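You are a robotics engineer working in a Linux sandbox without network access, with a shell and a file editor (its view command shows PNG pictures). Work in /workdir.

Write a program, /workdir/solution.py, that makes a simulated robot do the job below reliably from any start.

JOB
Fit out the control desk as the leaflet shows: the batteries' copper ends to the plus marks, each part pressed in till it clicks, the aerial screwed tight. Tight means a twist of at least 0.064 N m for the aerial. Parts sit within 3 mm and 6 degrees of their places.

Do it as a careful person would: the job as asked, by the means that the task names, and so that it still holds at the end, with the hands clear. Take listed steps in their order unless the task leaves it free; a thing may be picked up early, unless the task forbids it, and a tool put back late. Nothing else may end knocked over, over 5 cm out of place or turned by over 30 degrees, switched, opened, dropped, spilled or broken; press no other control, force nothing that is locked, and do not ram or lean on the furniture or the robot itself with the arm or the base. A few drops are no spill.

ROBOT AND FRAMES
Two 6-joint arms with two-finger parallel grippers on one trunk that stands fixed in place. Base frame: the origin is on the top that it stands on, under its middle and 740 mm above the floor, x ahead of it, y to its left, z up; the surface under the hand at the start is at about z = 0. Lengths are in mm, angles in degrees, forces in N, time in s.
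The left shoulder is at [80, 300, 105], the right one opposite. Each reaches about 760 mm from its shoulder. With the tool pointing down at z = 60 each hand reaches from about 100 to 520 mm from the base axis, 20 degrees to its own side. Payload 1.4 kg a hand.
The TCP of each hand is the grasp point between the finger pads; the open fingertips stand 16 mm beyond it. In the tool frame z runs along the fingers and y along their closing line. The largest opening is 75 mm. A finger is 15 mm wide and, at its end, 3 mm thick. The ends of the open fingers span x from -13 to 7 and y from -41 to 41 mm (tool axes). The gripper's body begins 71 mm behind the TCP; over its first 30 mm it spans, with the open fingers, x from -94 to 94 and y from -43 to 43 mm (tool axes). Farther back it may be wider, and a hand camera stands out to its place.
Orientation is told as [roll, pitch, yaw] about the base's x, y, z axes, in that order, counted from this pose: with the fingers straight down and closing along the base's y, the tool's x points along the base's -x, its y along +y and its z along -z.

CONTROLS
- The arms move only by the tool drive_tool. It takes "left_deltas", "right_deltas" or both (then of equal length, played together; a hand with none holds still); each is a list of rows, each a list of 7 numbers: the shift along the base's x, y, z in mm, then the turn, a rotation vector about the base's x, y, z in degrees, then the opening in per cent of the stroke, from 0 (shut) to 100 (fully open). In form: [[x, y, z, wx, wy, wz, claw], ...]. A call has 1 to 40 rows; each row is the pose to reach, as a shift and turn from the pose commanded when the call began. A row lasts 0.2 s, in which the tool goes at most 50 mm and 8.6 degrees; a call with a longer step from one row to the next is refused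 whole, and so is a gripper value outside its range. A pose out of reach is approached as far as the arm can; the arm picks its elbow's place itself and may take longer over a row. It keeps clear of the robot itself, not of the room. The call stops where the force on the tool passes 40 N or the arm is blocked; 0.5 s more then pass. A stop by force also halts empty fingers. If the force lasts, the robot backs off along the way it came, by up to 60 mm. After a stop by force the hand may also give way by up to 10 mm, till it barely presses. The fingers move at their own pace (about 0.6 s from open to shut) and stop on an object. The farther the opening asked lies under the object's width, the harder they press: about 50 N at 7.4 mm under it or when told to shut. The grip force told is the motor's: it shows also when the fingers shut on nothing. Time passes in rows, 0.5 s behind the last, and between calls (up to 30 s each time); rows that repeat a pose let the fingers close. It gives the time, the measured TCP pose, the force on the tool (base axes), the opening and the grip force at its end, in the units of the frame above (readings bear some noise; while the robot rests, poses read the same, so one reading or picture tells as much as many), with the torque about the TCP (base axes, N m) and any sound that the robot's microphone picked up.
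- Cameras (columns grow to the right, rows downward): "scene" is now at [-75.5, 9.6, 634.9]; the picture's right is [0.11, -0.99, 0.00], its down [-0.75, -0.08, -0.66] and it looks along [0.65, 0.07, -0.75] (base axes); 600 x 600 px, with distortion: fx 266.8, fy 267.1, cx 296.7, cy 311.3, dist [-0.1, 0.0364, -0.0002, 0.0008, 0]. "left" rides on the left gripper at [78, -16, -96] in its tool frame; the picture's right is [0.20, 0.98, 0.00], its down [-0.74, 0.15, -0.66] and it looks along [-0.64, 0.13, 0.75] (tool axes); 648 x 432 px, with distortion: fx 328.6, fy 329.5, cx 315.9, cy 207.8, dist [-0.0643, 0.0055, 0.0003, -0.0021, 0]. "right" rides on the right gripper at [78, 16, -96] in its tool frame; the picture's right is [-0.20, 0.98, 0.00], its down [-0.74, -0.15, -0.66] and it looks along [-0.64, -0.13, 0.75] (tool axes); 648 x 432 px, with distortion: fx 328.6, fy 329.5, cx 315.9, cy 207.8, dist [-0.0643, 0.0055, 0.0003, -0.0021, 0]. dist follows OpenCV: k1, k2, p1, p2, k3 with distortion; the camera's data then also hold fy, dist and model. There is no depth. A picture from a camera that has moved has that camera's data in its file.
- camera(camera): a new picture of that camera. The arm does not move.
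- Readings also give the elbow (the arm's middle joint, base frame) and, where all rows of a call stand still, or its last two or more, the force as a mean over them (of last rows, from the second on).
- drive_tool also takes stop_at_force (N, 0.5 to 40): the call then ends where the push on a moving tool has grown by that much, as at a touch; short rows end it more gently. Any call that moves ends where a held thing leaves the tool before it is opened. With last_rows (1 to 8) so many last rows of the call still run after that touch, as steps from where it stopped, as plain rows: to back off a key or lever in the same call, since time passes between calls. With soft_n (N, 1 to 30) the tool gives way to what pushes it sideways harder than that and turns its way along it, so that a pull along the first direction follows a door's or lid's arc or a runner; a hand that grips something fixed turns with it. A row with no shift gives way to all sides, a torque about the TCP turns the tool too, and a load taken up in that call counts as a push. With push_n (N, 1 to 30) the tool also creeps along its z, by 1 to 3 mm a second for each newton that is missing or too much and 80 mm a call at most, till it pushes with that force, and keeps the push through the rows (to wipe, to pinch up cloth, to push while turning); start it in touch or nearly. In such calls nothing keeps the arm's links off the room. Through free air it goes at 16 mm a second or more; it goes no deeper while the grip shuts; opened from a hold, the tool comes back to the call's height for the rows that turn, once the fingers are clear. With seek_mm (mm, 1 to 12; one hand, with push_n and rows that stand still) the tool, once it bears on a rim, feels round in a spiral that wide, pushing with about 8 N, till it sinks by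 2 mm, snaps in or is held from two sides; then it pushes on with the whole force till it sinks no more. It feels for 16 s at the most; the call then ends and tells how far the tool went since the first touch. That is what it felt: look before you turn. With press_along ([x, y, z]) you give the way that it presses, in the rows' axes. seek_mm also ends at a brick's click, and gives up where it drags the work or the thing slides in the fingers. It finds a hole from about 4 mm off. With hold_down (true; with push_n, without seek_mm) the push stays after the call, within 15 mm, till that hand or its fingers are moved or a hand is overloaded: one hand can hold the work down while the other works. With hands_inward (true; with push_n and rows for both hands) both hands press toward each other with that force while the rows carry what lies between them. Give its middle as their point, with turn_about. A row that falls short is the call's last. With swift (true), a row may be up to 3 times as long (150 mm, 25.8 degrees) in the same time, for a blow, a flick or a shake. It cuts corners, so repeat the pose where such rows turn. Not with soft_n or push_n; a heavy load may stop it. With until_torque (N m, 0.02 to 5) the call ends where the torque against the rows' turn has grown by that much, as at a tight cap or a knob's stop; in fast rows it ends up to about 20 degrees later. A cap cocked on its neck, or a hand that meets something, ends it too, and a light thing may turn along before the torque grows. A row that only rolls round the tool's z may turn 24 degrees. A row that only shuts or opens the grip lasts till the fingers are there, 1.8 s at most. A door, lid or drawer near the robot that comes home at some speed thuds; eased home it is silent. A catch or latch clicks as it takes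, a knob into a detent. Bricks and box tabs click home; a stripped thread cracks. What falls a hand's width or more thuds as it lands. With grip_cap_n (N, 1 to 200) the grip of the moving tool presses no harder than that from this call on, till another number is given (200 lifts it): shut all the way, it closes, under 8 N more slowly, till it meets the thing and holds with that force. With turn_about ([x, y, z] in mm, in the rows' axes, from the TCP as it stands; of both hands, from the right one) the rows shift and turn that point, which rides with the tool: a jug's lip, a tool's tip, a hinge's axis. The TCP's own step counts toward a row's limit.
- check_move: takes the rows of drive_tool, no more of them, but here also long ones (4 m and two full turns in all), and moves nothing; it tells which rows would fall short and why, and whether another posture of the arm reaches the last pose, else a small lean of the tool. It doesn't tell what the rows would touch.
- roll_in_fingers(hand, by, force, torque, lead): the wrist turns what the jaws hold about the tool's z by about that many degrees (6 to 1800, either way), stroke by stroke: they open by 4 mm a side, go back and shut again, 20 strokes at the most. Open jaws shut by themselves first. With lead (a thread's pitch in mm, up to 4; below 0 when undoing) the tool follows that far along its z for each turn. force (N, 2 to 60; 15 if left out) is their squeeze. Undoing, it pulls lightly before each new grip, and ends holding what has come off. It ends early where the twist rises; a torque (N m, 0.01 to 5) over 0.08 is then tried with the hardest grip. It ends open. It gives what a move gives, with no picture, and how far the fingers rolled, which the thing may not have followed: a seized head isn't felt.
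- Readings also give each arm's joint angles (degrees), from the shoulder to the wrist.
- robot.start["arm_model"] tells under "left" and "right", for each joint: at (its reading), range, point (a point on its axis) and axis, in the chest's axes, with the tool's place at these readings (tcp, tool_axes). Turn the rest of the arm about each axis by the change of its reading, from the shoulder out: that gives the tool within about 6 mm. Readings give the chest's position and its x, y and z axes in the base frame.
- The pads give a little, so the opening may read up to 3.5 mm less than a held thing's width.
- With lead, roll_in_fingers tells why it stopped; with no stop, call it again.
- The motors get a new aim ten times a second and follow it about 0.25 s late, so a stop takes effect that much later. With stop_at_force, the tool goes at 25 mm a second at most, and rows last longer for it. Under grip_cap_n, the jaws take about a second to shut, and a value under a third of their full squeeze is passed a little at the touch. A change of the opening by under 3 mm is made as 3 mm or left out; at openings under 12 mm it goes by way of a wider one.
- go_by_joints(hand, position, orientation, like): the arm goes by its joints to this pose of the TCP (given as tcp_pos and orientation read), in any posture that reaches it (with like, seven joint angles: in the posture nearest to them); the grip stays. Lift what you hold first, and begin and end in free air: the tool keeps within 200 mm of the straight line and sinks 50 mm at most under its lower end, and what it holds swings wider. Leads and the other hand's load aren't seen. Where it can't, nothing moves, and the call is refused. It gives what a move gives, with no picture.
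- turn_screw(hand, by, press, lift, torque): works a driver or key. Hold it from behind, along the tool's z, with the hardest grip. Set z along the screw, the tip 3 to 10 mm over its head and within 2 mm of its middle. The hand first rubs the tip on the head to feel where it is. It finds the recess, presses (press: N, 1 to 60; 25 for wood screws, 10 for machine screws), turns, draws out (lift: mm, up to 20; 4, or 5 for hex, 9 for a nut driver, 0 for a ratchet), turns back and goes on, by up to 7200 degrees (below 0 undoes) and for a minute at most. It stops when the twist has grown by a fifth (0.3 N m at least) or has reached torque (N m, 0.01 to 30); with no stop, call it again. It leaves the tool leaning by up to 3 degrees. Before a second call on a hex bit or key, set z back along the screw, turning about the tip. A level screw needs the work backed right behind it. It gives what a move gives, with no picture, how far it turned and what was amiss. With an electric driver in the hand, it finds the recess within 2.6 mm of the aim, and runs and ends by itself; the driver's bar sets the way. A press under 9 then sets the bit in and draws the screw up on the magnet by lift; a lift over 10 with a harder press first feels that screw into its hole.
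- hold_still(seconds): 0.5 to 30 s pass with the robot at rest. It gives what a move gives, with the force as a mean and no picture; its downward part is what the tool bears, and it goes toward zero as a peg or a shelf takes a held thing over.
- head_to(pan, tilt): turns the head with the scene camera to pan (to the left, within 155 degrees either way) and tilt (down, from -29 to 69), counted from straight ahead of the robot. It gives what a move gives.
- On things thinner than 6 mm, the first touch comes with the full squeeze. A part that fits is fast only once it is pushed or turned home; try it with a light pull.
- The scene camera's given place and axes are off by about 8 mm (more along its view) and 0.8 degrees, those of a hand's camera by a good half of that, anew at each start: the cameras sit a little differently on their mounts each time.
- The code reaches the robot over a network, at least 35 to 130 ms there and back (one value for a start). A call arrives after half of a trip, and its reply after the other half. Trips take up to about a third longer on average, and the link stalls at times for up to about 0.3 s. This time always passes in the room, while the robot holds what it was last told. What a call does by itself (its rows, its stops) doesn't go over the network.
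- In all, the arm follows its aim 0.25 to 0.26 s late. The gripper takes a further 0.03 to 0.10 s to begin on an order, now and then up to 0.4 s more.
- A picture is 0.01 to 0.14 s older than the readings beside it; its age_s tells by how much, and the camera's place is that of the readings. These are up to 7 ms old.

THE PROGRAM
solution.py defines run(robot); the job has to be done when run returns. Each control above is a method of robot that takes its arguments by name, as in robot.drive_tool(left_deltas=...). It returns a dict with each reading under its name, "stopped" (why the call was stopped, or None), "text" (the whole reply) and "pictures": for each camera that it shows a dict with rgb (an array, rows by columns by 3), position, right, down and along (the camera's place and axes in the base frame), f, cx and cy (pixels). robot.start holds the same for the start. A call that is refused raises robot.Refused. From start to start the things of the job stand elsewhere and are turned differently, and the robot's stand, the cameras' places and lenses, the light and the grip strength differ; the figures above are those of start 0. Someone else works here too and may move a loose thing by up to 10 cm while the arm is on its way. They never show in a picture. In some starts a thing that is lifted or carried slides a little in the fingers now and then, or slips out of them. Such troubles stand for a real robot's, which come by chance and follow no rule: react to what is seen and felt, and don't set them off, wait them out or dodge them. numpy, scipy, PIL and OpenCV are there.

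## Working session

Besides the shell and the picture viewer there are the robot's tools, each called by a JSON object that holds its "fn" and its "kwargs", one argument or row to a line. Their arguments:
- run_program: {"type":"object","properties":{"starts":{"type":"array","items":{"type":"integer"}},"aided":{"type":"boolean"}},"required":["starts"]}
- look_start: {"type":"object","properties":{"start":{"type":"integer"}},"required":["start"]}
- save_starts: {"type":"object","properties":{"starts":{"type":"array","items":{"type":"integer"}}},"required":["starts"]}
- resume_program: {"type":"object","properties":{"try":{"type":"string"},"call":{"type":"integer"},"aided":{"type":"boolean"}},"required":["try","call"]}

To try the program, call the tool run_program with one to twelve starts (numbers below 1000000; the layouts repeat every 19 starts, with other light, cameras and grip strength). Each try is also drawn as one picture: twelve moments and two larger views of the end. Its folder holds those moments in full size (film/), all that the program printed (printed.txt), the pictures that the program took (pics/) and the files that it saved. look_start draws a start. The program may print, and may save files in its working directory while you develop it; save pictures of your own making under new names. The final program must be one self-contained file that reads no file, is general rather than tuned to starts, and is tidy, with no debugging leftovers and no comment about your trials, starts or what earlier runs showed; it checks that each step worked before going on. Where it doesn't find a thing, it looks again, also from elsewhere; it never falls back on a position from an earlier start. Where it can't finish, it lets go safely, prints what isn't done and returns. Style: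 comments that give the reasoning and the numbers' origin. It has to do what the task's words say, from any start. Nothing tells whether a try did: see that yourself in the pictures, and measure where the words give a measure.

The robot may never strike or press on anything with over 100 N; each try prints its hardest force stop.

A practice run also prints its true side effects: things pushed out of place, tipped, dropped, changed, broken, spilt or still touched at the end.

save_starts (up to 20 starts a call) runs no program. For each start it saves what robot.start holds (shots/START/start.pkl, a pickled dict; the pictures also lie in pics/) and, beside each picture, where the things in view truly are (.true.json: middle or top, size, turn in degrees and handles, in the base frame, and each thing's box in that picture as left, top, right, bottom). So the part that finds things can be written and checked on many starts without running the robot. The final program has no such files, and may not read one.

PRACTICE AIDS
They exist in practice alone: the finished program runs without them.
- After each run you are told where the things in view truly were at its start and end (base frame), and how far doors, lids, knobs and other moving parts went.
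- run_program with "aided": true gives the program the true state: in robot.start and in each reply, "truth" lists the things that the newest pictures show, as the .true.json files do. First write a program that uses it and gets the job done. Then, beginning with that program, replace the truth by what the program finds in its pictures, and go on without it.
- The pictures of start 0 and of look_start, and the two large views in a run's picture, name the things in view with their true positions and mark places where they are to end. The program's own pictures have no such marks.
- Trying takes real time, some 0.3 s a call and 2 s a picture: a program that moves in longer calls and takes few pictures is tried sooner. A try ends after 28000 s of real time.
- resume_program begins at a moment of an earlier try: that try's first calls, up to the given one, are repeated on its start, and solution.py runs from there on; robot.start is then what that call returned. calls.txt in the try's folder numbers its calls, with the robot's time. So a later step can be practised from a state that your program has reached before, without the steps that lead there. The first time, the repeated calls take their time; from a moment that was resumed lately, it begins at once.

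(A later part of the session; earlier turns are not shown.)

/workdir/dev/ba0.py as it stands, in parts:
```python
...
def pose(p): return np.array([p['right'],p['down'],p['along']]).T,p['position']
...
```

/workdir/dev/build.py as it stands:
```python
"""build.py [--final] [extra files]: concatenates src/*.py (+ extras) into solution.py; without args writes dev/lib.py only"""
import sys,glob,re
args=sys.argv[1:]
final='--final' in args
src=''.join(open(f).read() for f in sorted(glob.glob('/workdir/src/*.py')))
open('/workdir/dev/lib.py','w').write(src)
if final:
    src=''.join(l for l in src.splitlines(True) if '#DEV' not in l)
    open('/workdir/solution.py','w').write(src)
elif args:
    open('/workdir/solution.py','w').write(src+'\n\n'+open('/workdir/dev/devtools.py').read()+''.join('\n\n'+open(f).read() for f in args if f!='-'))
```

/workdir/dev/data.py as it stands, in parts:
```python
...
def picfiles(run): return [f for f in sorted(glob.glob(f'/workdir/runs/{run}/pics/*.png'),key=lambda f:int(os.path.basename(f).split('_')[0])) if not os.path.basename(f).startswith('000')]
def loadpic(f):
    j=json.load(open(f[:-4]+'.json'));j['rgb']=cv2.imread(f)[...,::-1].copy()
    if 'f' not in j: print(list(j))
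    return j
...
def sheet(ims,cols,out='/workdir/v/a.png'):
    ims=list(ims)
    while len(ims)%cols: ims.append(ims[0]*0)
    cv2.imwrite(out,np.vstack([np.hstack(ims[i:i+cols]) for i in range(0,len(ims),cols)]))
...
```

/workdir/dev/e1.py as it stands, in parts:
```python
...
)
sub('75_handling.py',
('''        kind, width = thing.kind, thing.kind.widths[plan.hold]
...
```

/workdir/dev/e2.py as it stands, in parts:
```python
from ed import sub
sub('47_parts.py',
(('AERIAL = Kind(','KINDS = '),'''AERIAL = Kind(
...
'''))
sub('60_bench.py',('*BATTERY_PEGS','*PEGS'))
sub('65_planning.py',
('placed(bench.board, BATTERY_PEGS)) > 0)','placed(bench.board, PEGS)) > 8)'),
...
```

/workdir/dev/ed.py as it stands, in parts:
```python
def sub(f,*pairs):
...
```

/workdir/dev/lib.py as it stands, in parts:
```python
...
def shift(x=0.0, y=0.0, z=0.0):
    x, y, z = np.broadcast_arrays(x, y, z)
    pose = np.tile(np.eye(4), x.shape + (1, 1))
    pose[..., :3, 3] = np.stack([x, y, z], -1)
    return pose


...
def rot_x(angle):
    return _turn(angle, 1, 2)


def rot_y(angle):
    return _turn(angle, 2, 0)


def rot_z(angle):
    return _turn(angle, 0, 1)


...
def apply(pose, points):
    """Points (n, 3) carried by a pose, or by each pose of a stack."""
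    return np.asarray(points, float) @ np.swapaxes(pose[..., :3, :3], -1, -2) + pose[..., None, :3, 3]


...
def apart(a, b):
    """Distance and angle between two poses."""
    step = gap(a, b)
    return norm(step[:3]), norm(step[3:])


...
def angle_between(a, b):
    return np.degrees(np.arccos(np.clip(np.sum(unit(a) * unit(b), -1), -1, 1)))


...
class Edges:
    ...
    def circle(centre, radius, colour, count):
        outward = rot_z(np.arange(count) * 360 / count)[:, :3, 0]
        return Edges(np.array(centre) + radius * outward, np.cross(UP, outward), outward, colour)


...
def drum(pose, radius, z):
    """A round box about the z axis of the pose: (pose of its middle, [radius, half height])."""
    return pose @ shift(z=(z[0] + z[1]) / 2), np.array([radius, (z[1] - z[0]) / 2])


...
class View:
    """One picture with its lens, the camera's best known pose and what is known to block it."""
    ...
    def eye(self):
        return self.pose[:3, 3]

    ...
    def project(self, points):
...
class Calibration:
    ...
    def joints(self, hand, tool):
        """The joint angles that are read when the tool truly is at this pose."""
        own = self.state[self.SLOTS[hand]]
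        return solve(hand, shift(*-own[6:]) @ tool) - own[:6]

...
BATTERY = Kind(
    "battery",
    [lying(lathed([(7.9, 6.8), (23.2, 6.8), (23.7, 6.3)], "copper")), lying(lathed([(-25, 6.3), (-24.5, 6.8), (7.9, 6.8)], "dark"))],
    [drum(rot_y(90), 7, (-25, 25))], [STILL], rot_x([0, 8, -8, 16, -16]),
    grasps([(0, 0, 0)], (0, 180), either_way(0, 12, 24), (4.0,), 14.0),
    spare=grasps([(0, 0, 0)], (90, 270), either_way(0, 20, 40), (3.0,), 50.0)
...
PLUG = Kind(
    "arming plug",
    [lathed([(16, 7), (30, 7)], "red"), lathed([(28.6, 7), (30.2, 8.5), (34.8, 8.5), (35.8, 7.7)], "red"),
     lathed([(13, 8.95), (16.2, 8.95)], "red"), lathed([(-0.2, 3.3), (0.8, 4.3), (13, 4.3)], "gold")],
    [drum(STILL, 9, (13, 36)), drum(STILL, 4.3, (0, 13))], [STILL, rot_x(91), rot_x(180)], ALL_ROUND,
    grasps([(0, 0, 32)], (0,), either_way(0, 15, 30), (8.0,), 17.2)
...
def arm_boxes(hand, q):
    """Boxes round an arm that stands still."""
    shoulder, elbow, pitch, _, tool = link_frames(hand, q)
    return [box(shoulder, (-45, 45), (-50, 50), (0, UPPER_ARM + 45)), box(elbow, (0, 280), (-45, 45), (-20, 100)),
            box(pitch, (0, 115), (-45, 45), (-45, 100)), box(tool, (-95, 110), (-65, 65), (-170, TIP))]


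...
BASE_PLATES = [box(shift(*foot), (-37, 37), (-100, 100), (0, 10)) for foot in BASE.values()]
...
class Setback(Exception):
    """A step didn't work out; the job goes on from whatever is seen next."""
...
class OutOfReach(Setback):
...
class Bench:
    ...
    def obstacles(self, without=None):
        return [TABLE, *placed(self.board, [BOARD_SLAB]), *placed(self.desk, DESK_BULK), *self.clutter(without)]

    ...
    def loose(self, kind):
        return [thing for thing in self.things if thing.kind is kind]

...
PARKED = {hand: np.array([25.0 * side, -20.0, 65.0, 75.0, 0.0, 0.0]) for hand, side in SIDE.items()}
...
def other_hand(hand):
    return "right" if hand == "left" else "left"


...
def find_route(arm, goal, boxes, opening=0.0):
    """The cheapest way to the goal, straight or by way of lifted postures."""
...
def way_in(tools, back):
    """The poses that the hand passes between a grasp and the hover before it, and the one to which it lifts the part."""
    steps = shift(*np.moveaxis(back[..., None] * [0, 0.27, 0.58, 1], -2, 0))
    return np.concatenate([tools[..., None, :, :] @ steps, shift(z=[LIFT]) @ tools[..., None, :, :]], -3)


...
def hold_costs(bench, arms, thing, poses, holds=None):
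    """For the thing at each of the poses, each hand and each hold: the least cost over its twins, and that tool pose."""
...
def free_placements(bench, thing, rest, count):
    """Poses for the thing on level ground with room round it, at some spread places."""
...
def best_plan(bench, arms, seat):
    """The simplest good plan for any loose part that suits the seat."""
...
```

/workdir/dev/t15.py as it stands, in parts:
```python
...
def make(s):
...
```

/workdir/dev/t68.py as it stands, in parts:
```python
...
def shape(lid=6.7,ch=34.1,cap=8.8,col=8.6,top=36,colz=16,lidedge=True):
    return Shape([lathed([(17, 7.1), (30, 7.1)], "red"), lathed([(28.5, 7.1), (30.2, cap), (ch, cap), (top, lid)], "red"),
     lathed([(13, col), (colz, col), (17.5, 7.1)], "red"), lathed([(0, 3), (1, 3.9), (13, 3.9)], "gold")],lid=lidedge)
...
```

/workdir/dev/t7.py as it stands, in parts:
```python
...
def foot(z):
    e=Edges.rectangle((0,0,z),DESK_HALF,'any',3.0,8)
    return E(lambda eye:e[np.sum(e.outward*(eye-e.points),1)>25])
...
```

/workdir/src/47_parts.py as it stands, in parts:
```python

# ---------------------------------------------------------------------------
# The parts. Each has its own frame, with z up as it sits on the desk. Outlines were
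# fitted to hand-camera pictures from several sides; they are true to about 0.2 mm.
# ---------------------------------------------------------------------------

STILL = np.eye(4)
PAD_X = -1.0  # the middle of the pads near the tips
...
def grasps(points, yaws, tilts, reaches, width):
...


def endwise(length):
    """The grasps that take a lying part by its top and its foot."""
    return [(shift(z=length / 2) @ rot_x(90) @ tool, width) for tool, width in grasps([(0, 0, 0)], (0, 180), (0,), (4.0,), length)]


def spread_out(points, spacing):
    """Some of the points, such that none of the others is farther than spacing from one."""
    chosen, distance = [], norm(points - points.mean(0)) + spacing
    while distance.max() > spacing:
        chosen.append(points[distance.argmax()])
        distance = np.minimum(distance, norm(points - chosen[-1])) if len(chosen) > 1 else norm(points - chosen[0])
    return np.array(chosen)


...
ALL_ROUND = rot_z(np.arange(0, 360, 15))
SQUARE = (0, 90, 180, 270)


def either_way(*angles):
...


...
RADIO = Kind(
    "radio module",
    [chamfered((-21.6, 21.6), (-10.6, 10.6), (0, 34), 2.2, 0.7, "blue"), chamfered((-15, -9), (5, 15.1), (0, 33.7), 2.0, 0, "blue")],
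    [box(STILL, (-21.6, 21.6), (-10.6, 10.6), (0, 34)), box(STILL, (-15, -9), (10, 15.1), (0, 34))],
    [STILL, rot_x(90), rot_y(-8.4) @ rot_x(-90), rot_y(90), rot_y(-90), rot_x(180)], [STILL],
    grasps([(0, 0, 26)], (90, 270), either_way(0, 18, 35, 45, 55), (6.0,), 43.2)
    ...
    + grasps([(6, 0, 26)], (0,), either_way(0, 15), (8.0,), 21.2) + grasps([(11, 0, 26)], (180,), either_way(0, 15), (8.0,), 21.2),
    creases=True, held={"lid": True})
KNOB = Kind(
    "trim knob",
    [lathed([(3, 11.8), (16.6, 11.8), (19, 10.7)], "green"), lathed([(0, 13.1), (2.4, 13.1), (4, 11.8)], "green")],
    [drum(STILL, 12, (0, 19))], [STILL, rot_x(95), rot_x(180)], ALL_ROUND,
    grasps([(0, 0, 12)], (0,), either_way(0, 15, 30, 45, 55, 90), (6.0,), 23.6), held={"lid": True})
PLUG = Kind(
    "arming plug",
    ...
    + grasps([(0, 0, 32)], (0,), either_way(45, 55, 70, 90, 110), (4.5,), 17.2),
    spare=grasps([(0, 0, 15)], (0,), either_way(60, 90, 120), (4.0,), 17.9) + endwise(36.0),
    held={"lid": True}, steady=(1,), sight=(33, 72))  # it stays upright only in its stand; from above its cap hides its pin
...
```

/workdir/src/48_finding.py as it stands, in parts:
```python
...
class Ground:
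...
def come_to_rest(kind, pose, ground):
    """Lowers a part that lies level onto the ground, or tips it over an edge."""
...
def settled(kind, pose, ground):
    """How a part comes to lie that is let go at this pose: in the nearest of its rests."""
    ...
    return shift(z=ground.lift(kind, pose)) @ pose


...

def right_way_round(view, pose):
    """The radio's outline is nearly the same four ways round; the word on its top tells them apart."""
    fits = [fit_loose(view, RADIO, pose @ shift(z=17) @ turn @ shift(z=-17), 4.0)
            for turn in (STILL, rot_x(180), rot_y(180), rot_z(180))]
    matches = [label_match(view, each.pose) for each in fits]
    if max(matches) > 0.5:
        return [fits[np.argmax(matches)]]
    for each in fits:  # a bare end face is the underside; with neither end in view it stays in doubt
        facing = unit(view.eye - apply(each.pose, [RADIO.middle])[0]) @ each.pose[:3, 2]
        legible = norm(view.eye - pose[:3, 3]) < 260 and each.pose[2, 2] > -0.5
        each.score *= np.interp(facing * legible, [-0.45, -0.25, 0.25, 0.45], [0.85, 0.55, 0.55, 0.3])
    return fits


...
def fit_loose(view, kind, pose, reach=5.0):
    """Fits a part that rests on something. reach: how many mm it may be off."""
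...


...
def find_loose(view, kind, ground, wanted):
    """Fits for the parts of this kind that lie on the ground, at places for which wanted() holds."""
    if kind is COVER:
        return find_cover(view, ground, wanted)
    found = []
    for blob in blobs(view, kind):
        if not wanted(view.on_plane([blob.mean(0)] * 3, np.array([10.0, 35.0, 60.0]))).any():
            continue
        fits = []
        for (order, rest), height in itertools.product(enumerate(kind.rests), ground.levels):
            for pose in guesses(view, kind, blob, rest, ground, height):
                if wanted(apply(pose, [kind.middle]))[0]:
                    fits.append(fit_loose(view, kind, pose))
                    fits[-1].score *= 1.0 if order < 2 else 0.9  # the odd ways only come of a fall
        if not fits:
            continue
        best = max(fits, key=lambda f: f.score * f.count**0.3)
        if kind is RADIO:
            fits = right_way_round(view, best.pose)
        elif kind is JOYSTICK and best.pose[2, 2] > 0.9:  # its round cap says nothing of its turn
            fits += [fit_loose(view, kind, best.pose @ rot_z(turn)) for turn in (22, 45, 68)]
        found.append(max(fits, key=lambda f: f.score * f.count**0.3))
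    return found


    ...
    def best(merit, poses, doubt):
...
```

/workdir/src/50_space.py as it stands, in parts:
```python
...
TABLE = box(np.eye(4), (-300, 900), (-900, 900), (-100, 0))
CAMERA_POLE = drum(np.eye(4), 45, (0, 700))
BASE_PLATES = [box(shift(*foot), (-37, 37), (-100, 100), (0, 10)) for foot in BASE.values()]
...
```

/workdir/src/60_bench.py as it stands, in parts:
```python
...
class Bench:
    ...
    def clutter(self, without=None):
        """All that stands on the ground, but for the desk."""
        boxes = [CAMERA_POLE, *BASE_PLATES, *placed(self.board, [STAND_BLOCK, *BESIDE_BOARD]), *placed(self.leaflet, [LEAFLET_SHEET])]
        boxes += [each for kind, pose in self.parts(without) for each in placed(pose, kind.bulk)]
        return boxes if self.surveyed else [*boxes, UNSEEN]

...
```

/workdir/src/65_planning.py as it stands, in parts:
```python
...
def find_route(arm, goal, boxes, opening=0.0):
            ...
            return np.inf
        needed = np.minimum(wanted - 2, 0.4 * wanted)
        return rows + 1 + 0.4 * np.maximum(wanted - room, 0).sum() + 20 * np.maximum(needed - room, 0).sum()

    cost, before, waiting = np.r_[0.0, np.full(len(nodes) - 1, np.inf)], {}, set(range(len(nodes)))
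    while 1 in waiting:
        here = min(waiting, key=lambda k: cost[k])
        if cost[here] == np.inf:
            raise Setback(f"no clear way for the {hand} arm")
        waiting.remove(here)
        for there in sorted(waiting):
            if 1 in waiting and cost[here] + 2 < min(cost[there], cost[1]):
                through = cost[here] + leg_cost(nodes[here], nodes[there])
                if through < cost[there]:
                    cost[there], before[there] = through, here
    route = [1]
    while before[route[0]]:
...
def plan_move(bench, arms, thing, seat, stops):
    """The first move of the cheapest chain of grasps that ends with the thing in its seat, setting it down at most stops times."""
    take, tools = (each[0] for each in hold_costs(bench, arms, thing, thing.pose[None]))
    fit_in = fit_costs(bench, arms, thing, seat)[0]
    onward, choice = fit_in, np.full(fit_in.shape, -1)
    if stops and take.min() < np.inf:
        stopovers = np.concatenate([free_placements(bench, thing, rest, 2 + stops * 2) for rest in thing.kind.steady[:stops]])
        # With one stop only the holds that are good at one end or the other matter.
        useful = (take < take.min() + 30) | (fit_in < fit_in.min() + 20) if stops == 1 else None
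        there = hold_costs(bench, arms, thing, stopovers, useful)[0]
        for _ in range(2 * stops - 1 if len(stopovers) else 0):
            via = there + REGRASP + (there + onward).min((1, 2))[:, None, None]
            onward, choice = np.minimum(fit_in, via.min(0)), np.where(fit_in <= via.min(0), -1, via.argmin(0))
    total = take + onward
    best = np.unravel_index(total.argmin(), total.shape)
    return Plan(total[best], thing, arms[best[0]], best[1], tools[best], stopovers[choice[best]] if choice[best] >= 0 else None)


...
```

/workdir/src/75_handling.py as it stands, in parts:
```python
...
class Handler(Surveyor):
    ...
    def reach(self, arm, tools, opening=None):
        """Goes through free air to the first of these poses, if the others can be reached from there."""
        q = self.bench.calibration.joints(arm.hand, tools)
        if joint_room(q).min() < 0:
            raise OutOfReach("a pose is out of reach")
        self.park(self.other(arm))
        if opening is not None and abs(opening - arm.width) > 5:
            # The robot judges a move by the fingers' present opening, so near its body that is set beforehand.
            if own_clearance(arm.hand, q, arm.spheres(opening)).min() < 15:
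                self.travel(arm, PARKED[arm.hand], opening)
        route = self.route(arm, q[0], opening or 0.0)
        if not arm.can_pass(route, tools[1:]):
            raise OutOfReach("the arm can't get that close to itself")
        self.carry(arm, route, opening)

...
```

View /workdir/runs/023_start94/film.png

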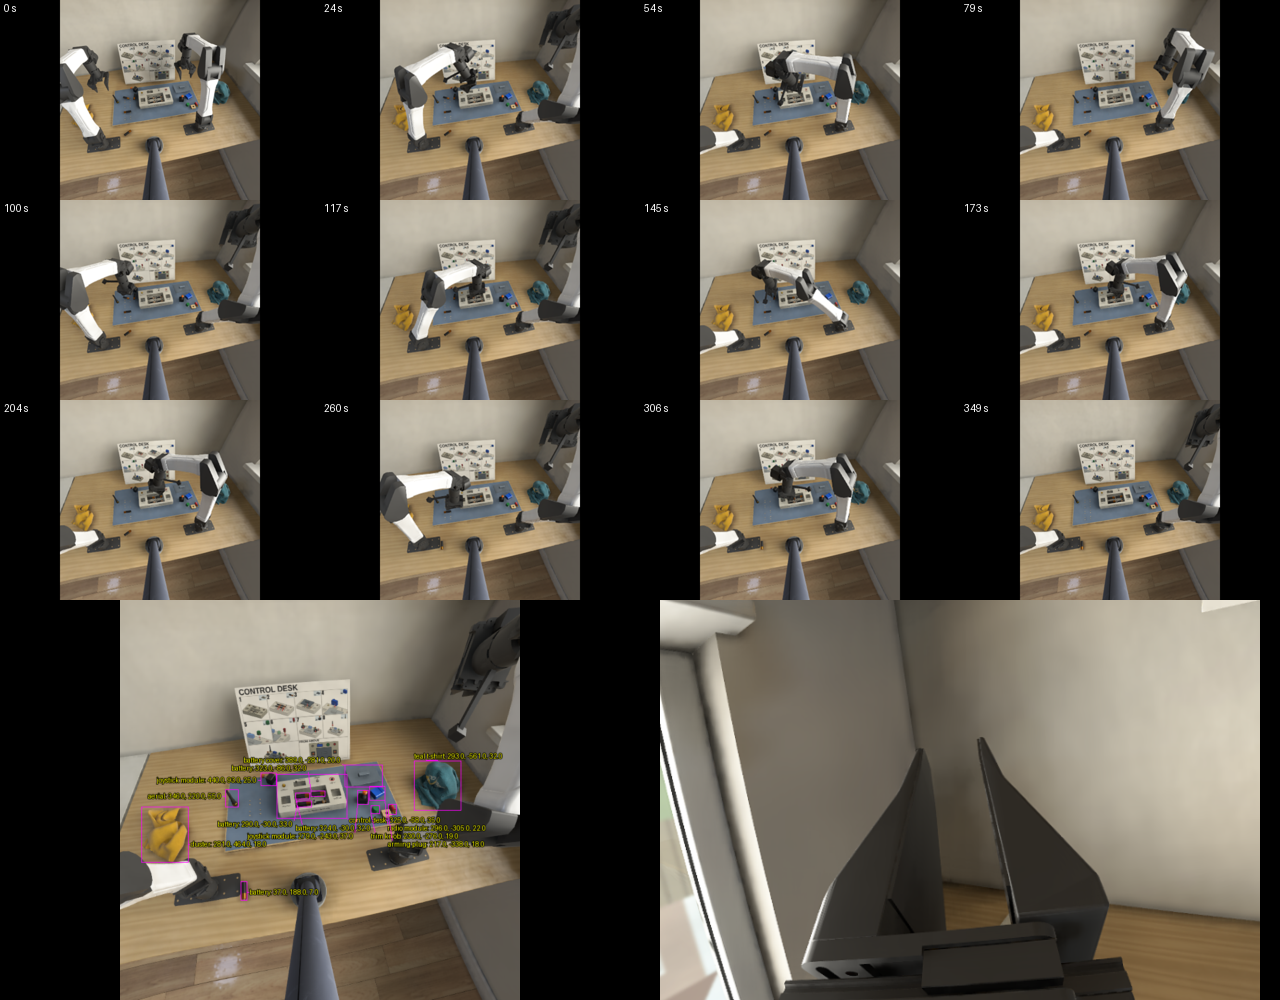

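```bash
cd /workdir; grep -n -A8 "right 5 57.87" runs/023_start94/dev.txt | cut -c1-230;  grep -n -A4 -E "left 30 121|left 30 131|left 32 151|left 30 152" runs/023_start94/dev.txt | cut -c1-400; grep -c . runs/023_start94/calls.txt
```

```text
211:PLAN battery [ 49.4 159.7   7. ] right 5 57.87 False
212-  #125 drive l 14r [183.2 259.3 310.3 -17.4 -60.7  77.4  29.3] t 219.4 [285.1 403.6 410. ] [  0.2 -59.8  24.7] [ 0.3 -2.1 -6.3] 22.8
213-  #126 drive r 24r [-242.4  567.4 -337.6   23.5   61.    30.    29.3] t 225.2 [ 40.5 162.9  75.8] [11.9  3.5  2.2] [ 0.  -1.3  0.6] 22.8
214-  #127 pic 29 right
215-    doubt battery [ 49.4 159.7   7. ] 0.0 0.03
216-SETBACK the battery isn't as it was last seen
217-  #128 drive r 6r [-0.7 -0.6 37.9  0.3 -0.3 -0.  29.3] t 227.3 [ 40.9 163.  110.3] [12.   3.6  2.2] [-0.8 -3.7 -1.6] 22.8
218-  #129 drive r 7r [ 88.1 -92.6  61.4  -1.   25.7 -44.5 100. ] t 230.1 [129.1  70.9 171.3] [  1.5  26.  -45.5] [1.4 3.4 0.1] 74.7
219-  #130 pic 30 right
331:PLAN battery [ 30.1 185.7   7. ] left 30 121.21 True
332-  #207 drive r 16r [   1.  -370.   319.4   26.   -43.6 -107.9   29.9] t 343.5 [ 285.6 -403.8  409.5] [ -0.1 -59.8 -24.2] [ 0.7 -0.6  5.7] 22.8
333-  #208 check l 17r [-276.6 -221.1 -355.7  -76.1  -15.2  137.5   29.9] t None !! left hand would fall short: row 12 (row 12: joint 4 at its end (1 is at the shoulder); short by 31.0 mm and 300.0 degrees; another posture of the arm reaches the last pose)
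334-SETBACK the arm can't get that close to itself
335:PLAN battery [ 30.1 185.7   7. ] left 30 131.77 True
336-  #209 check l 18r [-276.2 -223.4 -356.5  -72.6  -24.   133.6   29.9] t None !! left hand would fall short: row 13 (row 13: joint 4 at its end (1 is at the shoulder); short by 30.0 mm and 281.0 degrees; another posture of the arm reaches the last pose)
337-SETBACK the arm can't get that close to itself
338:PLAN battery [ 30.1 185.7   7. ] left 32 151.63 True
339-SETBACK no clear way for the left arm
340:PLAN battery [ 30.1 185.7   7. ] left 30 152.29 True
341-  #210 check l 31r [-276.9 -218.5 -355.5  -79.4   -6.1  140.9   29.9] t None !! left hand would fall short: row 25 (row 25: joint 4 at its end (1 is at the shoulder); short by 15.0 mm and 329.0 degrees; another posture of the arm reaches the last pose)
342-SETBACK the arm can't get that close to itself
343-PLAN battery [ 30.1 185.7   7. ] left 32 200.63 True
344-SETBACK no clear way for the left arm
210
```

```bash
cd /workdir/dev; cat > t82.py <<'E'
from data import *
def draw(f,rot=False):
    v=View(loadpic(f));im=v.picture['rgb'][...,::-1].copy()
    def poly(P,c):
        d=(P-v.eye)@v.pose[:3,2];px=v.project(P)
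        for a,ok in zip(px,d>20):
            if ok and abs(a).max()<2000: cv2.circle(im,tuple(int(round(x)) for x in a),1,c,-1)
    ring=lambda r,z:np.c_[r*rot_z(np.arange(0,360,10))[:,:2,0],np.full(36,z)]
    for z in (0,30,60): poly(ring(45,z),(0,255,0))
    T=shift(34,0,0)@rot_y(-23)
    for z in range(80,600,80): poly(apply(T,ring(25,z)),(0,0,255))
    for p,h in BASE_PLATES:
        for z in (1,):
            c=apply(p,[(a*h[0],b*h[1],z*h[2]) for a,b in((1,1),(1,-1),(-1,-1),(-1,1),(1,1))])
            poly(np.concatenate([np.linspace(a,b,20) for a,b in zip(c,c[1:])]),(255,255,0))
    if rot: im=im[::-1,::-1].copy()
    return cv2.resize(im,(648,648)) if im.shape[0]==600 else np.vstack([im,np.zeros((216,648,3),np.uint8)])
F=picfiles('023_start94');G=picfiles('023_start92')
sheet([draw('/workdir/runs/023_start94/pics/000_scene.png'),draw(F[29],1),draw(F[30],1),draw(G[51],1)],2)
E
python3 t82.py
```

```text
(no output)
```

View /workdir/v/a.png

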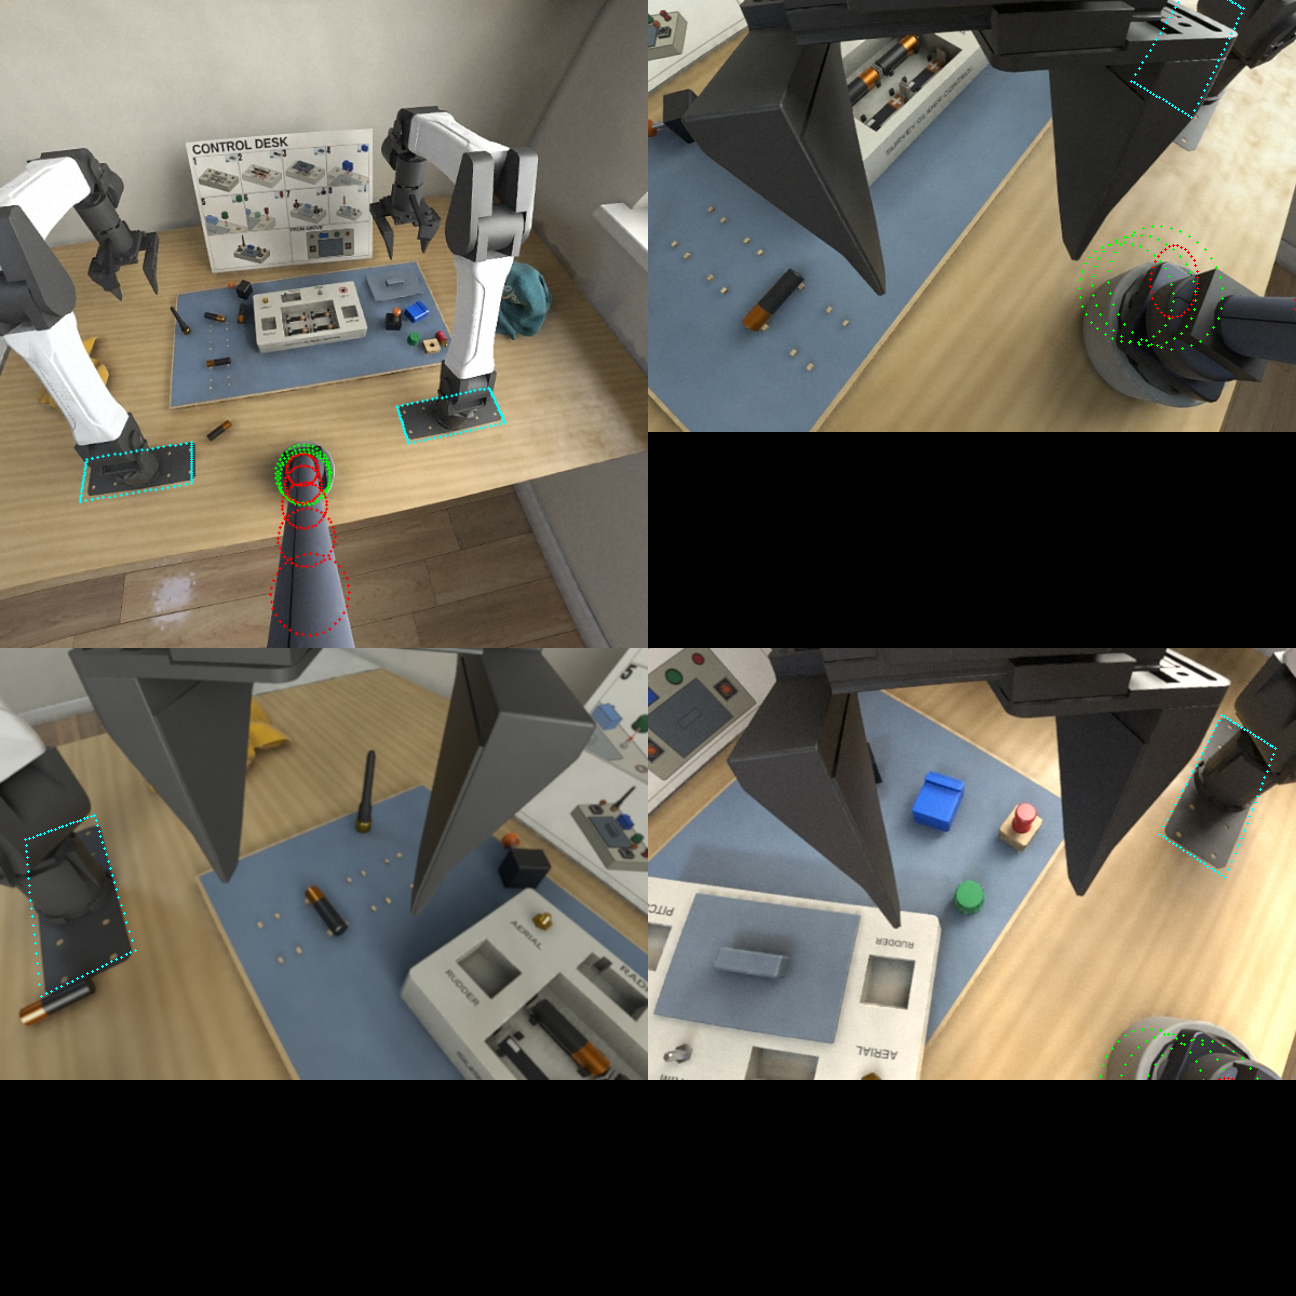

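```bash
cd /workdir/dev; cat > /tmp/e.py <<'E'
from ed import sub
sub('50_space.py',
 ("CAMERA_POLE = drum(np.eye(4), 45, (0, 700))", "CAMERA_POLE = [drum(np.eye(4), 48, (0, 130)), drum(shift(34) @ rot_y(-23), 30, (60, 700))]  # its foot; it leans backward"))
sub('60_bench.py', ("boxes = [CAMERA_POLE, *BASE_PLATES,", "boxes = [*CAMERA_POLE, *BASE_PLATES,"))
sub('65_planning.py', ('raise Setback(f"no clear way for the {hand} arm")', 'raise OutOfReach(f"no clear way for the {hand} arm")'))
sub('75_handling.py', ('''raise OutOfReach("the arm can't get that close to itself")''', '''raise OutOfReach("the robot won't bring its arm that way")'''))
sub('48_finding.py',
 (('def right_way_round(view, pose):', '    matches = [label_match'),
 '''def right_way_round(view, pose, ground):
    """The radio's outline is nearly the same four ways round; the word on its top and its rib tell them apart."""
    flips = pose @ shift(z=17) @ np.array([rot_x(180), rot_y(180), rot_z(180)]) @ shift(z=-17)
    poses = [pose] + [come_to_rest(RADIO, settled(RADIO, flip, ground), ground) for flip in flips]  # on its rib it leans
    fits = [fit_loose(view, RADIO, each, 4.0) for each in poses]
'''),
 ("        each.score *= np.interp(facing * legible, [-0.45, -0.25, 0.25, 0.45], [0.85, 0.55, 0.55, 0.3])\n",
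  "        each.score *= np.interp(facing * legible, [-0.45, -0.25, 0.25, 0.45], [0.85, 0.55, 0.55, 0.3])\n"
  "        each.score *= ODD if each.pose[2, 1:3].min() < -0.5 else 1.0\n"),
 ("fits[-1].score *= 1.0 if order < 2 else 0.9  # the odd ways only come of a fall", "fits[-1].score *= 1.0 if order < 2 else ODD"),
 ("fits = right_way_round(view, best.pose)", "fits = right_way_round(view, best.pose, ground)"),
 ("""# ---------------------------------------------------------------------------


class Ground:""", """# ---------------------------------------------------------------------------

ODD = 0.9  # counts against the ways of lying that only come of a fall


class Ground:"""))
sub('47_parts.py',
 (('def endwise(length):', 'def spread_out'),
 '''def endwise(length, tilts=(0,)):
    """The grasps that take a lying part by its top and its foot."""
    return [(shift(z=length / 2) @ rot_x(90) @ tool, width) for tool, width in grasps([(0, 0, 0)], (0, 180), tilts, (4.0,), length)]


'''),
 ("SQUARE = (0, 90, 180, 270)\n", "SQUARE = (0, 90, 180, 270)\nFROM_BELOW = (125, -125, 140, -140)  # the tilts that take a part which stands on its head\n"),
 ("""    creases=True, held={"lid": True})
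KNOB""", """    spare=grasps([(0, 0, 10)], (90, 270), FROM_BELOW, (6.0,), 43.2) + endwise(34.0, either_way(45, 135)),
    creases=True, held={"lid": True})
KNOB"""),
 ("""(6.0,), 23.6), held={"lid": True})""", """(6.0,), 23.6),
    spare=grasps([(0, 0, 7)], (0,), FROM_BELOW, (5.0,), 26.2), held={"lid": True})"""),
 ("either_way(60, 90, 120), (4.0,), 17.9)", "either_way(60, 90, 120, 140), (4.0,), 17.9)"))
E
PYTHONPATH=.:$PYTHONPATH python3 /tmp/e.py && python3 build.py && grep -n "def right_way_round" -A16 ../src/48_finding.py; grep -l "best_plan" t*.py; cat ed.py
```

```text
85:def right_way_round(view, pose, ground):
86-    """The radio's outline is nearly the same four ways round; the word on its top and its rib tell them apart."""
87-    flips = pose @ shift(z=17) @ np.array([rot_x(180), rot_y(180), rot_z(180)]) @ shift(z=-17)
88-    poses = [pose] + [come_to_rest(RADIO, settled(RADIO, flip, ground), ground) for flip in flips]  # on its rib it leans
89-    fits = [fit_loose(view, RADIO, each, 4.0) for each in poses]
90-    matches = [label_match(view, each.pose) for each in fits]
91-    if max(matches) > 0.5:
92-        return [fits[np.argmax(matches)]]
93-    for each in fits:  # a bare end face is the underside; with neither end in view it stays in doubt
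94-        facing = unit(view.eye - apply(each.pose, [RADIO.middle])[0]) @ each.pose[:3, 2]
95-        legible = norm(view.eye - pose[:3, 3]) < 260 and each.pose[2, 2] > -0.5
96-        each.score *= np.interp(facing * legible, [-0.45, -0.25, 0.25, 0.45], [0.85, 0.55, 0.55, 0.3])
97-        each.score *= ODD if each.pose[2, 1:3].min() < -0.5 else 1.0
98-    return fits
99-
100-
101-def judged(view, kind, found):
t15.py
t41.py
def sub(f,*pairs):
    s=open('/workdir/src/'+f).read()
    for a,b in pairs:
        if isinstance(a,tuple):
            i=s.index(a[0]);j=s.index(a[1],i) if a[1] else len(s);s=s[:i]+b+s[j:]
        else:
            assert s.count(a)==1,(f,a,s.count(a));s=s.replace(a,b)
    open('/workdir/src/'+f,'w').write(s)
```

```bash
cd /workdir/dev; cat > /tmp/e.py <<'E'
from ed import sub
sub('48_finding.py',("        each.score *= ODD if each.pose[2, 1:3].min() < -0.5 else 1.0\n","        each.score *= ODD if each.pose[2, 1] < -0.5 else 1.0\n"))
E
PYTHONPATH=.:$PYTHONPATH python3 /tmp/e.py && python3 build.py; cat t41.py; cat layouts.py; ls ../shots | tr '\n' ' '
```

```text
from t15 import *
b,arms=make(11)
for seat in b.seats[:8]:
    seat.filled=True;b.things.remove(b.loose(seat.kind)[0])
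seat=b.seats[8]
for th in b.loose(JOYSTICK): print(th.place,th.pose[2,:3])
p=best_plan(b,arms,seat);print(p.arm.hand,p.hold,p.cost,p.stopover[:3,3] if p.stopover is not None else None)
arm=p.arm;arm.load=p.thing;arm.width=30.2
for d in ([0,0,0,0,0,0],[-2,0,-1,0,-3,0],[-3,0,-3,0,-5.5,0],[3,0,3,0,5.5,0]):
    ih=nudged(p.in_hand,np.array(d,float))
    poses=p.stopover@JOYSTICK.twins;tools=poses@inverse(ih)
    print(d,tool_costs(b,arm,arm.load,tools,ih,30.2,LEEWAY).round(1))
    for t in tools:
        q=b.calibration.joints(arm.hand,way_in(t,back_off(JOYSTICK,ih)))
        sp=carried(t,hand_spheres(arm.hand,38.2))
        print('   lean %.0f'%angle_between(t[:3,2],-UP),'room',joint_room(q).round(),'own',own_clearance(arm.hand,q).min().round(),'floor',clearance(sp,b.floor()).round(1))
import json,glob,numpy as np
def layout(s):
    out=[]
    for f in sorted(glob.glob(f'/workdir/shots/{s}/pics/*.true.json')):
        for t in json.load(open(f))['things']:
            if not any(o['name']==t['name'] and o['centre']==t['centre'] for o in out): out.append(t)
    return out
0 1 10 11 12 13 14 15 16 17 18 2 3 4 5 6 7 8 9 
```

```bash
cd /workdir/dev; cat t15.py | head -50
```

```text
from data import *
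from layouts import layout
import lib,time
lib.log=lambda *a:None
class Rb: pass
def truth_pose(t,G):
    k=K[t['name']];c=t['centre'];tilt=t.get('tilt',0)
    rest=k.rests[0] if k is BATTERY or tilt<45 else k.rests[1]
    p=shift(c[0],c[1],0)@rot_z(t['yaw']+90*(k is JOYSTICK and tilt>45))@rest
    return come_to_rest(k,shift(z=G.height(p[:3,3]))@p,G)
def make(s):
    st=pickle.load(open(f'../shots/{s}/start.pkl','rb'));L=layout(s);N={t['name']:t for t in L}
    b=Bench.__new__(Bench);d=N['control desk'];b.calibration=Calibration([*d['centre'][:2],d['yaw']])
    b.board=board_of(s);t=N['control desk leaflet'];b.leaflet=shift(*t['centre'][:2],0)@rot_z(t['yaw']+90)@shift(-96.5)
    b.seats=all_seats();b.things=[];b.surveyed=True;b.failures=[];b.outline=DeskOutline(b.seats);b.spilled=False;b.gone=[];b.leeway=0.0
    for t in L:
        if t['name'] in K:
            th=Thing(K[t['name']]);th.pose=truth_pose(t,b.ground());th.score=1;b.things.append(th)
            if t['name']=='arming plug' and t['tilt']<45: th.pose=shift(*t['centre'][:2],10)
    r=Rb();r.start=st
    return b,[Arm(r,h,b.calibration) for h in SIDE]
if __name__=='__main__':
  for s in map(int,sys.argv[1:]):
    b,arms=make(s);out=[];t0=time.time()
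    for seat in b.seats:
        o=seat.kind.name[:3]+':';b.mishaps=0.0
        for n in range(4):
            P=b.loose(seat.kind)
            if not P: o+='none';break
            p=best_plan(b,arms,seat)
            if p is None: o+="FAIL"+str(P[0].place[:2].round());b.things.remove(P[0]);break
            o+=f'{p.arm.hand[0]}{p.hold}/{p.cost:.0f}'
            if p.stopover is None: b.things.remove(p.thing);break
            p.thing.pose=p.stopover;o+='>'
        seat.filled=True;out.append(o)
    print(s,*out,'%.0fs'%(time.time()-t0),flush=True)
```

```bash
cd /workdir/dev; (python3 t15.py 0 1 2 3 4 5 6 7 8 9 > /tmp/a1.txt & python3 t15.py 10 11 12 13 14 15 16 17 18 > /tmp/a2.txt; wait); cat /tmp/a1.txt /tmp/a2.txt
cat > t83.py <<'E'
# odd rests and odd places: is there a chain of moves?
from t15 import *
def chain(b,arms,seat):
    o='';b.mishaps=0.0;b.leeway=0;b.failures=[];n=0
    while n<12:
        n+=1
        p=best_plan(b,arms,seat)
        if p is None:
            if b.leeway>=4.5: return o+'FAIL'
            b.leeway+=1.5;b.failures=[];o+='~';continue
        a=p.arm;a.q=PARKED[a.hand];idle=other_hand(a.hand);a.width=p.width+8
        try: find_route(a,b.calibration.joints(a.hand,way_in(p.tool,p.back)[3]),b.obstacles()+arm_boxes(idle,PARKED[idle]),p.width+8)
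        except OutOfReach:
            b.failures.append((a.hand,p.tool,np.inf));o+='x';n-=0.75;continue
        o+=f'{p.arm.hand[0]}{p.hold}/{p.cost:.0f}'
        if p.stopover is None: return o
        p.thing.pose=p.stopover;o+='>'
    return o+'LONG'
def scene(s,kind,pose):
    b,arms=make(s)
    for seat in b.seats:
        if seat.kind is kind and not (kind is BATTERY and seat is not b.seats[3]): break
        seat.filled=True;b.things.remove(b.loose(seat.kind)[0])
    th=b.loose(kind)[0]
    for o in b.loose(kind)[1:]: b.things.remove(o)
    th.pose=pose(b,th);return b,arms,seat
if __name__=='__main__':
    for yaw in (-179,-150,90):
        b,arms,seat=scene(18,BATTERY,lambda b,t:shift(30,186,7)@rot_z(yaw));print('battery',yaw,chain(b,arms,seat),flush=True)
    rng=np.random.default_rng(0)
    for kind,rests in ((RADIO,(2,3,4,5,5)),(KNOB,(1,2,2)),(PLUG,(2,2))):
        for r in rests:
            s=rng.integers(19);t0=time.time()
            def pose(b,th):
                P=free_placements(b,th,kind.rests[r],6);return P[rng.integers(len(P))]
            b,arms,seat=scene(s,kind,pose);print(kind.name,r,s,b.loose(kind)[0].place,chain(b,arms,seat),'%.0fs'%(time.time()-t0),flush=True)
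E
python3 t83.py
```

```text
0 bat:l0/6 bat:l0/7 bat:l2/29 bat:l2/32 bat:r2/11 rad:r27/148>r16/89>l1/11 tri:l2/10 arm:r7/59 joy:l5/113>l2/14 joy:l13/155>r5/93>r0/13 aer:l0/6 13s
1 bat:l5/6 bat:l5/19 bat:l0/75>l5/6 bat:l0/75>l5/6 bat:r2/6 rad:r0/4 tri:l2/10 arm:r2/18 joy:r0/10 joy:l11/156>l7/85>l0/4 aer:l0/6 5s
2 bat:l0/6 bat:l0/6 bat:l0/27 bat:none bat:r3/25 rad:r1/23 tri:l0/7 arm:r12/136>r7/60 joy:r5/93>l0/12 joy:l13/157>r5/94>l1/20 aer:l0/2 8s
3 bat:l5/9 bat:l5/11 bat:l5/16 bat:l0/26 bat:r0/3 rad:r20/147>r16/86>r0/4 tri:r2/5 arm:r0/16 joy:l5/92>l0/16 joy:r13/155>l5/94>l2/19 aer:l0/5 6s
4 bat:l0/14 bat:l0/22 bat:l1/40 bat:l5/75>r5/7 bat:r2/4 rad:r20/150>r16/89>l1/14 tri:r2/5 arm:r0/4 joy:l0/16 joy:r14/143>r7/88>r0/5 aer:l0/12 7s
5 bat:l0/6 bat:l0/14 bat:l0/30 bat:l35/101>l0/18 bat:r0/2 rad:r0/6 tri:r0/7 arm:r23/133>r7/50 joy:r5/87>r0/5 joy:r5/95>r0/5 aer:l0/3 13s
6 bat:l0/12 bat:l0/27 bat:l0/16 bat:l0/34 bat:r2/5 rad:r1/14 tri:r2/7 arm:FAIL[ 220. -289.] joy:r1/21 joy:l13/146>l5/97>r1/21 aer:l0/8 4s
7 bat:l5/6 bat:l5/8 bat:l5/12 bat:l5/14 bat:r2/5 rad:r29/155>l16/80>l9/6 tri:l2/9 arm:r14/146>l7/50 joy:l5/113>l0/13 joy:r13/159>l5/98>l2/16 aer:l0/4 11s
8 bat:l0/6 bat:l0/15 bat:l5/17 bat:l1/53 bat:r2/4 rad:r27/168>r16/85>l9/5 tri:r2/8 arm:r2/15 joy:r0/6 joy:r5/109>r1/20 aer:l0/3 4s
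9 bat:l0/6 bat:l0/26 bat:l5/52 bat:FAIL[161. 321.] bat:r2/5 rad:r5/116>r9/20 tri:r0/5 arm:r12/129>r7/50 joy:l14/143>l5/107>l1/20 joy:r14/143>r5/81>r0/6 aer:l0/4 22s
10 bat:l0/6 bat:l0/13 bat:l0/26 bat:l5/77>l0/9 bat:r2/7 rad:l5/126>l0/21 tri:r2/8 arm:r7/84 joy:r5/94>l0/6 joy:l11/158>r7/85>r0/10 aer:l0/6 8s
11 bat:l0/6 bat:l0/7 bat:l6/33 bat:l17/91>l0/5 bat:r2/10 rad:r1/14 tri:l0/3 arm:r24/141>r7/56 joy:l5/91>l0/5 joy:l5/96>l0/14 aer:l0/2 13s
12 bat:l0/28 bat:r7/35 bat:l6/78>l0/6 bat:l35/103>l0/9 bat:r2/7 rad:r1/24 tri:r2/8 arm:r2/8 joy:l13/149>r5/89>l0/6 joy:r16/165>r7/98>r0/10 aer:l0/6 10s
13 bat:l0/21 bat:l2/34 bat:r5/39 bat:l0/72 bat:r0/3 rad:r27/156>r16/95>r0/19 tri:r2/5 arm:r0/3 joy:r11/165>r7/106>r0/14 joy:r13/153>r7/97>r0/4 aer:l0/11 8s
14 bat:r5/7 bat:l0/24 bat:l0/37 bat:l17/103>r5/8 bat:r2/6 rad:r27/105>l5/39 tri:r0/5 arm:r0/15 joy:r13/154>r7/94>l0/8 joy:r14/142>r5/81>r0/4 aer:l0/3 9s
15 bat:l0/5 bat:l0/10 bat:l0/8 bat:l19/162>r5/6 bat:r2/5 rad:r1/14 tri:r2/7 arm:l7/95 joy:l13/151>l5/98>l0/7 joy:r16/165>r7/95>r0/6 aer:l0/3 6s
16 bat:l5/7 bat:l0/13 bat:l5/8 bat:l5/32 bat:r3/13 rad:l20/152>l16/82>l9/7 tri:l0/1 arm:l2/9 joy:l5/84>l0/5 joy:r13/153>l5/90>l0/10 aer:l0/2 5s
17 bat:l0/6 bat:l0/10 bat:l0/33 bat:l5/82>l0/14 bat:r2/5 rad:r27/97>l5/37 tri:r2/8 arm:r2/11 joy:l7/88>l0/6 joy:r14/154>r7/93>r1/19 aer:l0/3 7s
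18 bat:l0/20 bat:l0/57 bat:l5/76>r5/6 bat:l5/82>r5/5 bat:r2/5 rad:r27/151>r16/90>l1/15 tri:r2/9 arm:r24/133>r7/50 joy:r1/19 joy:l14/153>l7/95>r0/12 aer:l0/12 23s
battery -179 l30/133>r5/6
battery -150 l32/112>r5/6
battery 90 ~l5/177>r5/5
radio module 2 16 [420.  365.   23.9] ~~~FAIL 7s
radio module 3 9 [ 405.  -155.    30.6] ~~~FAIL 6s
radio module 4 5 [325.   75.   30.6] ~~~FAIL 6s
radio module 5 1 [ 355. -155.   26.] r43/246>r20/122>r5/54 4s
radio module 5 3 [370.  95.  26.] ~~r36/373>r27/147>r16/86>r0/4 8s
trim knob 1 12 [420.  265.   21.4] l9/115>r5/52 4s
trim knob 2 9 [435.   85.   18.5] ~r14/273>r9/91>r5/24 10s
trim knob 2 18 [205.  -73.   18.5] l14/157>r5/50 3s
arming plug 2 12 [ 300. -245.   27.] ~~~l22/242>r8/90 32s
arming plug 2 10 [405. 250.  27.] l22/255>r11/113>r7/51 12s
```

```bash
cd /workdir/dev; cat > t84.py <<'E'
from t83 import *
rng=np.random.default_rng(1)
for s,r,xy in ((16,2,(420,365)),(9,3,(405,-155)),(5,4,(325,75))):
  for yaw in (0,60,120):
    b,arms,seat=scene(s,RADIO,lambda b,t:shift(*xy,9)@rot_z(yaw)@RADIO.rests[r]);th=b.loose(RADIO)[0];b.mishaps=0
    take=hold_costs(b,arms,th,th.pose[None])[0][0]
    print(s,r,yaw,[(h,k,round(take[h,k])) for h,k in np.argwhere(take<np.inf).tolist()],chain(b,arms,seat))
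for s,kind in ((6,PLUG),):
    b,arms,seat=scene(s,kind,lambda b,t:t.pose);print(chain(b,arms,seat))
E
python3 t84.py
```

```text
16 2 0 [(0, 19, 23), (0, 21, 20), (0, 23, 24), (0, 24, 10), (0, 26, 2), (0, 28, 7), (0, 37, 16), (0, 39, 28), (0, 40, 51)] ~~~FAIL
16 2 60 [(0, 17, 6), (0, 24, 4), (0, 26, 2)] ~~~FAIL
16 2 120 [(0, 14, 29), (0, 17, 6), (0, 24, 3), (0, 26, 7), (0, 48, 21)] l14/105>l9/8
9 3 0 [(0, 46, 26), (1, 44, 42), (1, 49, 18)] ~~~FAIL
9 3 60 [] ~~~FAIL
9 3 120 [(1, 46, 17)] ~~r46/388>r27/158>r16/96>r9/15
5 4 0 [] ~~~FAIL
5 4 60 [(0, 50, 17)] ~~~FAIL
5 4 120 [] ~~~FAIL
~r18/174>r7/51
```

```bash
cd /workdir/dev; cat > /tmp/e.py <<'E'
from ed import sub
sub('65_planning.py',
("""        stopovers = np.concatenate([free_placements(bench, thing, rest, 2 + stops * 2) for rest in thing.kind.steady[:stops]])
""","""        # A part that has fallen oddly may have to be turned about as it lies, before it can be tipped over.
        odd = [rest for rest in thing.kind.rests[2:] if stops > 1 and angle_between(rest[2, :3], thing.pose[2, :3]) < 30]
        stopovers = np.concatenate([free_placements(bench, thing, rest, 2 + stops * 2) for rest in thing.kind.steady[:stops] + odd])
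"""))
sub('47_parts.py',("FROM_BELOW = (125, -125, 140, -140)","FROM_BELOW = (125, -125, 140, -140, 180)"),("endwise(34.0, either_way(45, 135))","endwise(34.0, either_way(90, 125, 135, 145))"))
E
PYTHONPATH=.:$PYTHONPATH python3 /tmp/e.py && python3 build.py; python3 t84.py | cut -c1-20,100-; python3 t83.py
```

```text
16 2 0 [(0, 19, 23),, 39, 28), (0, 41, 51)] l26/152>l14/88>l9/8
16 2 60 [(0, 17, 6),
16 2 120 [(0, 14, 29
9 3 0 [(0, 48, 25), 
9 3 60 [(0, 48, 25),
9 3 120 [(1, 46, 14)
5 4 0 [(0, 54, 10)] 
5 4 60 [(0, 54, 11),
5 4 120 [(0, 47, 11)
~r18/174>r7/51
battery -179 l30/133>r5/6
battery -150 l32/112>r5/6
battery 90 ~l5/177>r5/5
radio module 2 16 [420.  365.   23.9] l21/158>l7/98>r1/20 3s
radio module 3 9 [ 405.  -155.    30.6] r46/316>r52/233>r5/117>r9/20 6s
radio module 4 5 [325.   75.   30.6] l54/239>r60/158>l5/46 5s
radio module 5 1 [ 355. -155.   26.] r44/246>r20/122>r5/54 5s
radio module 5 3 [370.  95.  26.] l40/306>r44/224>l5/104>l9/8 6s
trim knob 1 12 [420.  265.   21.4] l9/115>r5/52 4s
trim knob 2 9 [435.   85.   18.5] ~l15/249>l14/163>r5/24 14s
trim knob 2 18 [205.  -73.   18.5] l14/157>r5/50 5s
arming plug 2 12 [ 300. -245.   27.] r21/326>r22/233>r12/113>r7/51 23s
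arming plug 2 10 [405. 250.  27.] l22/255>r11/113>r7/51 18s
```

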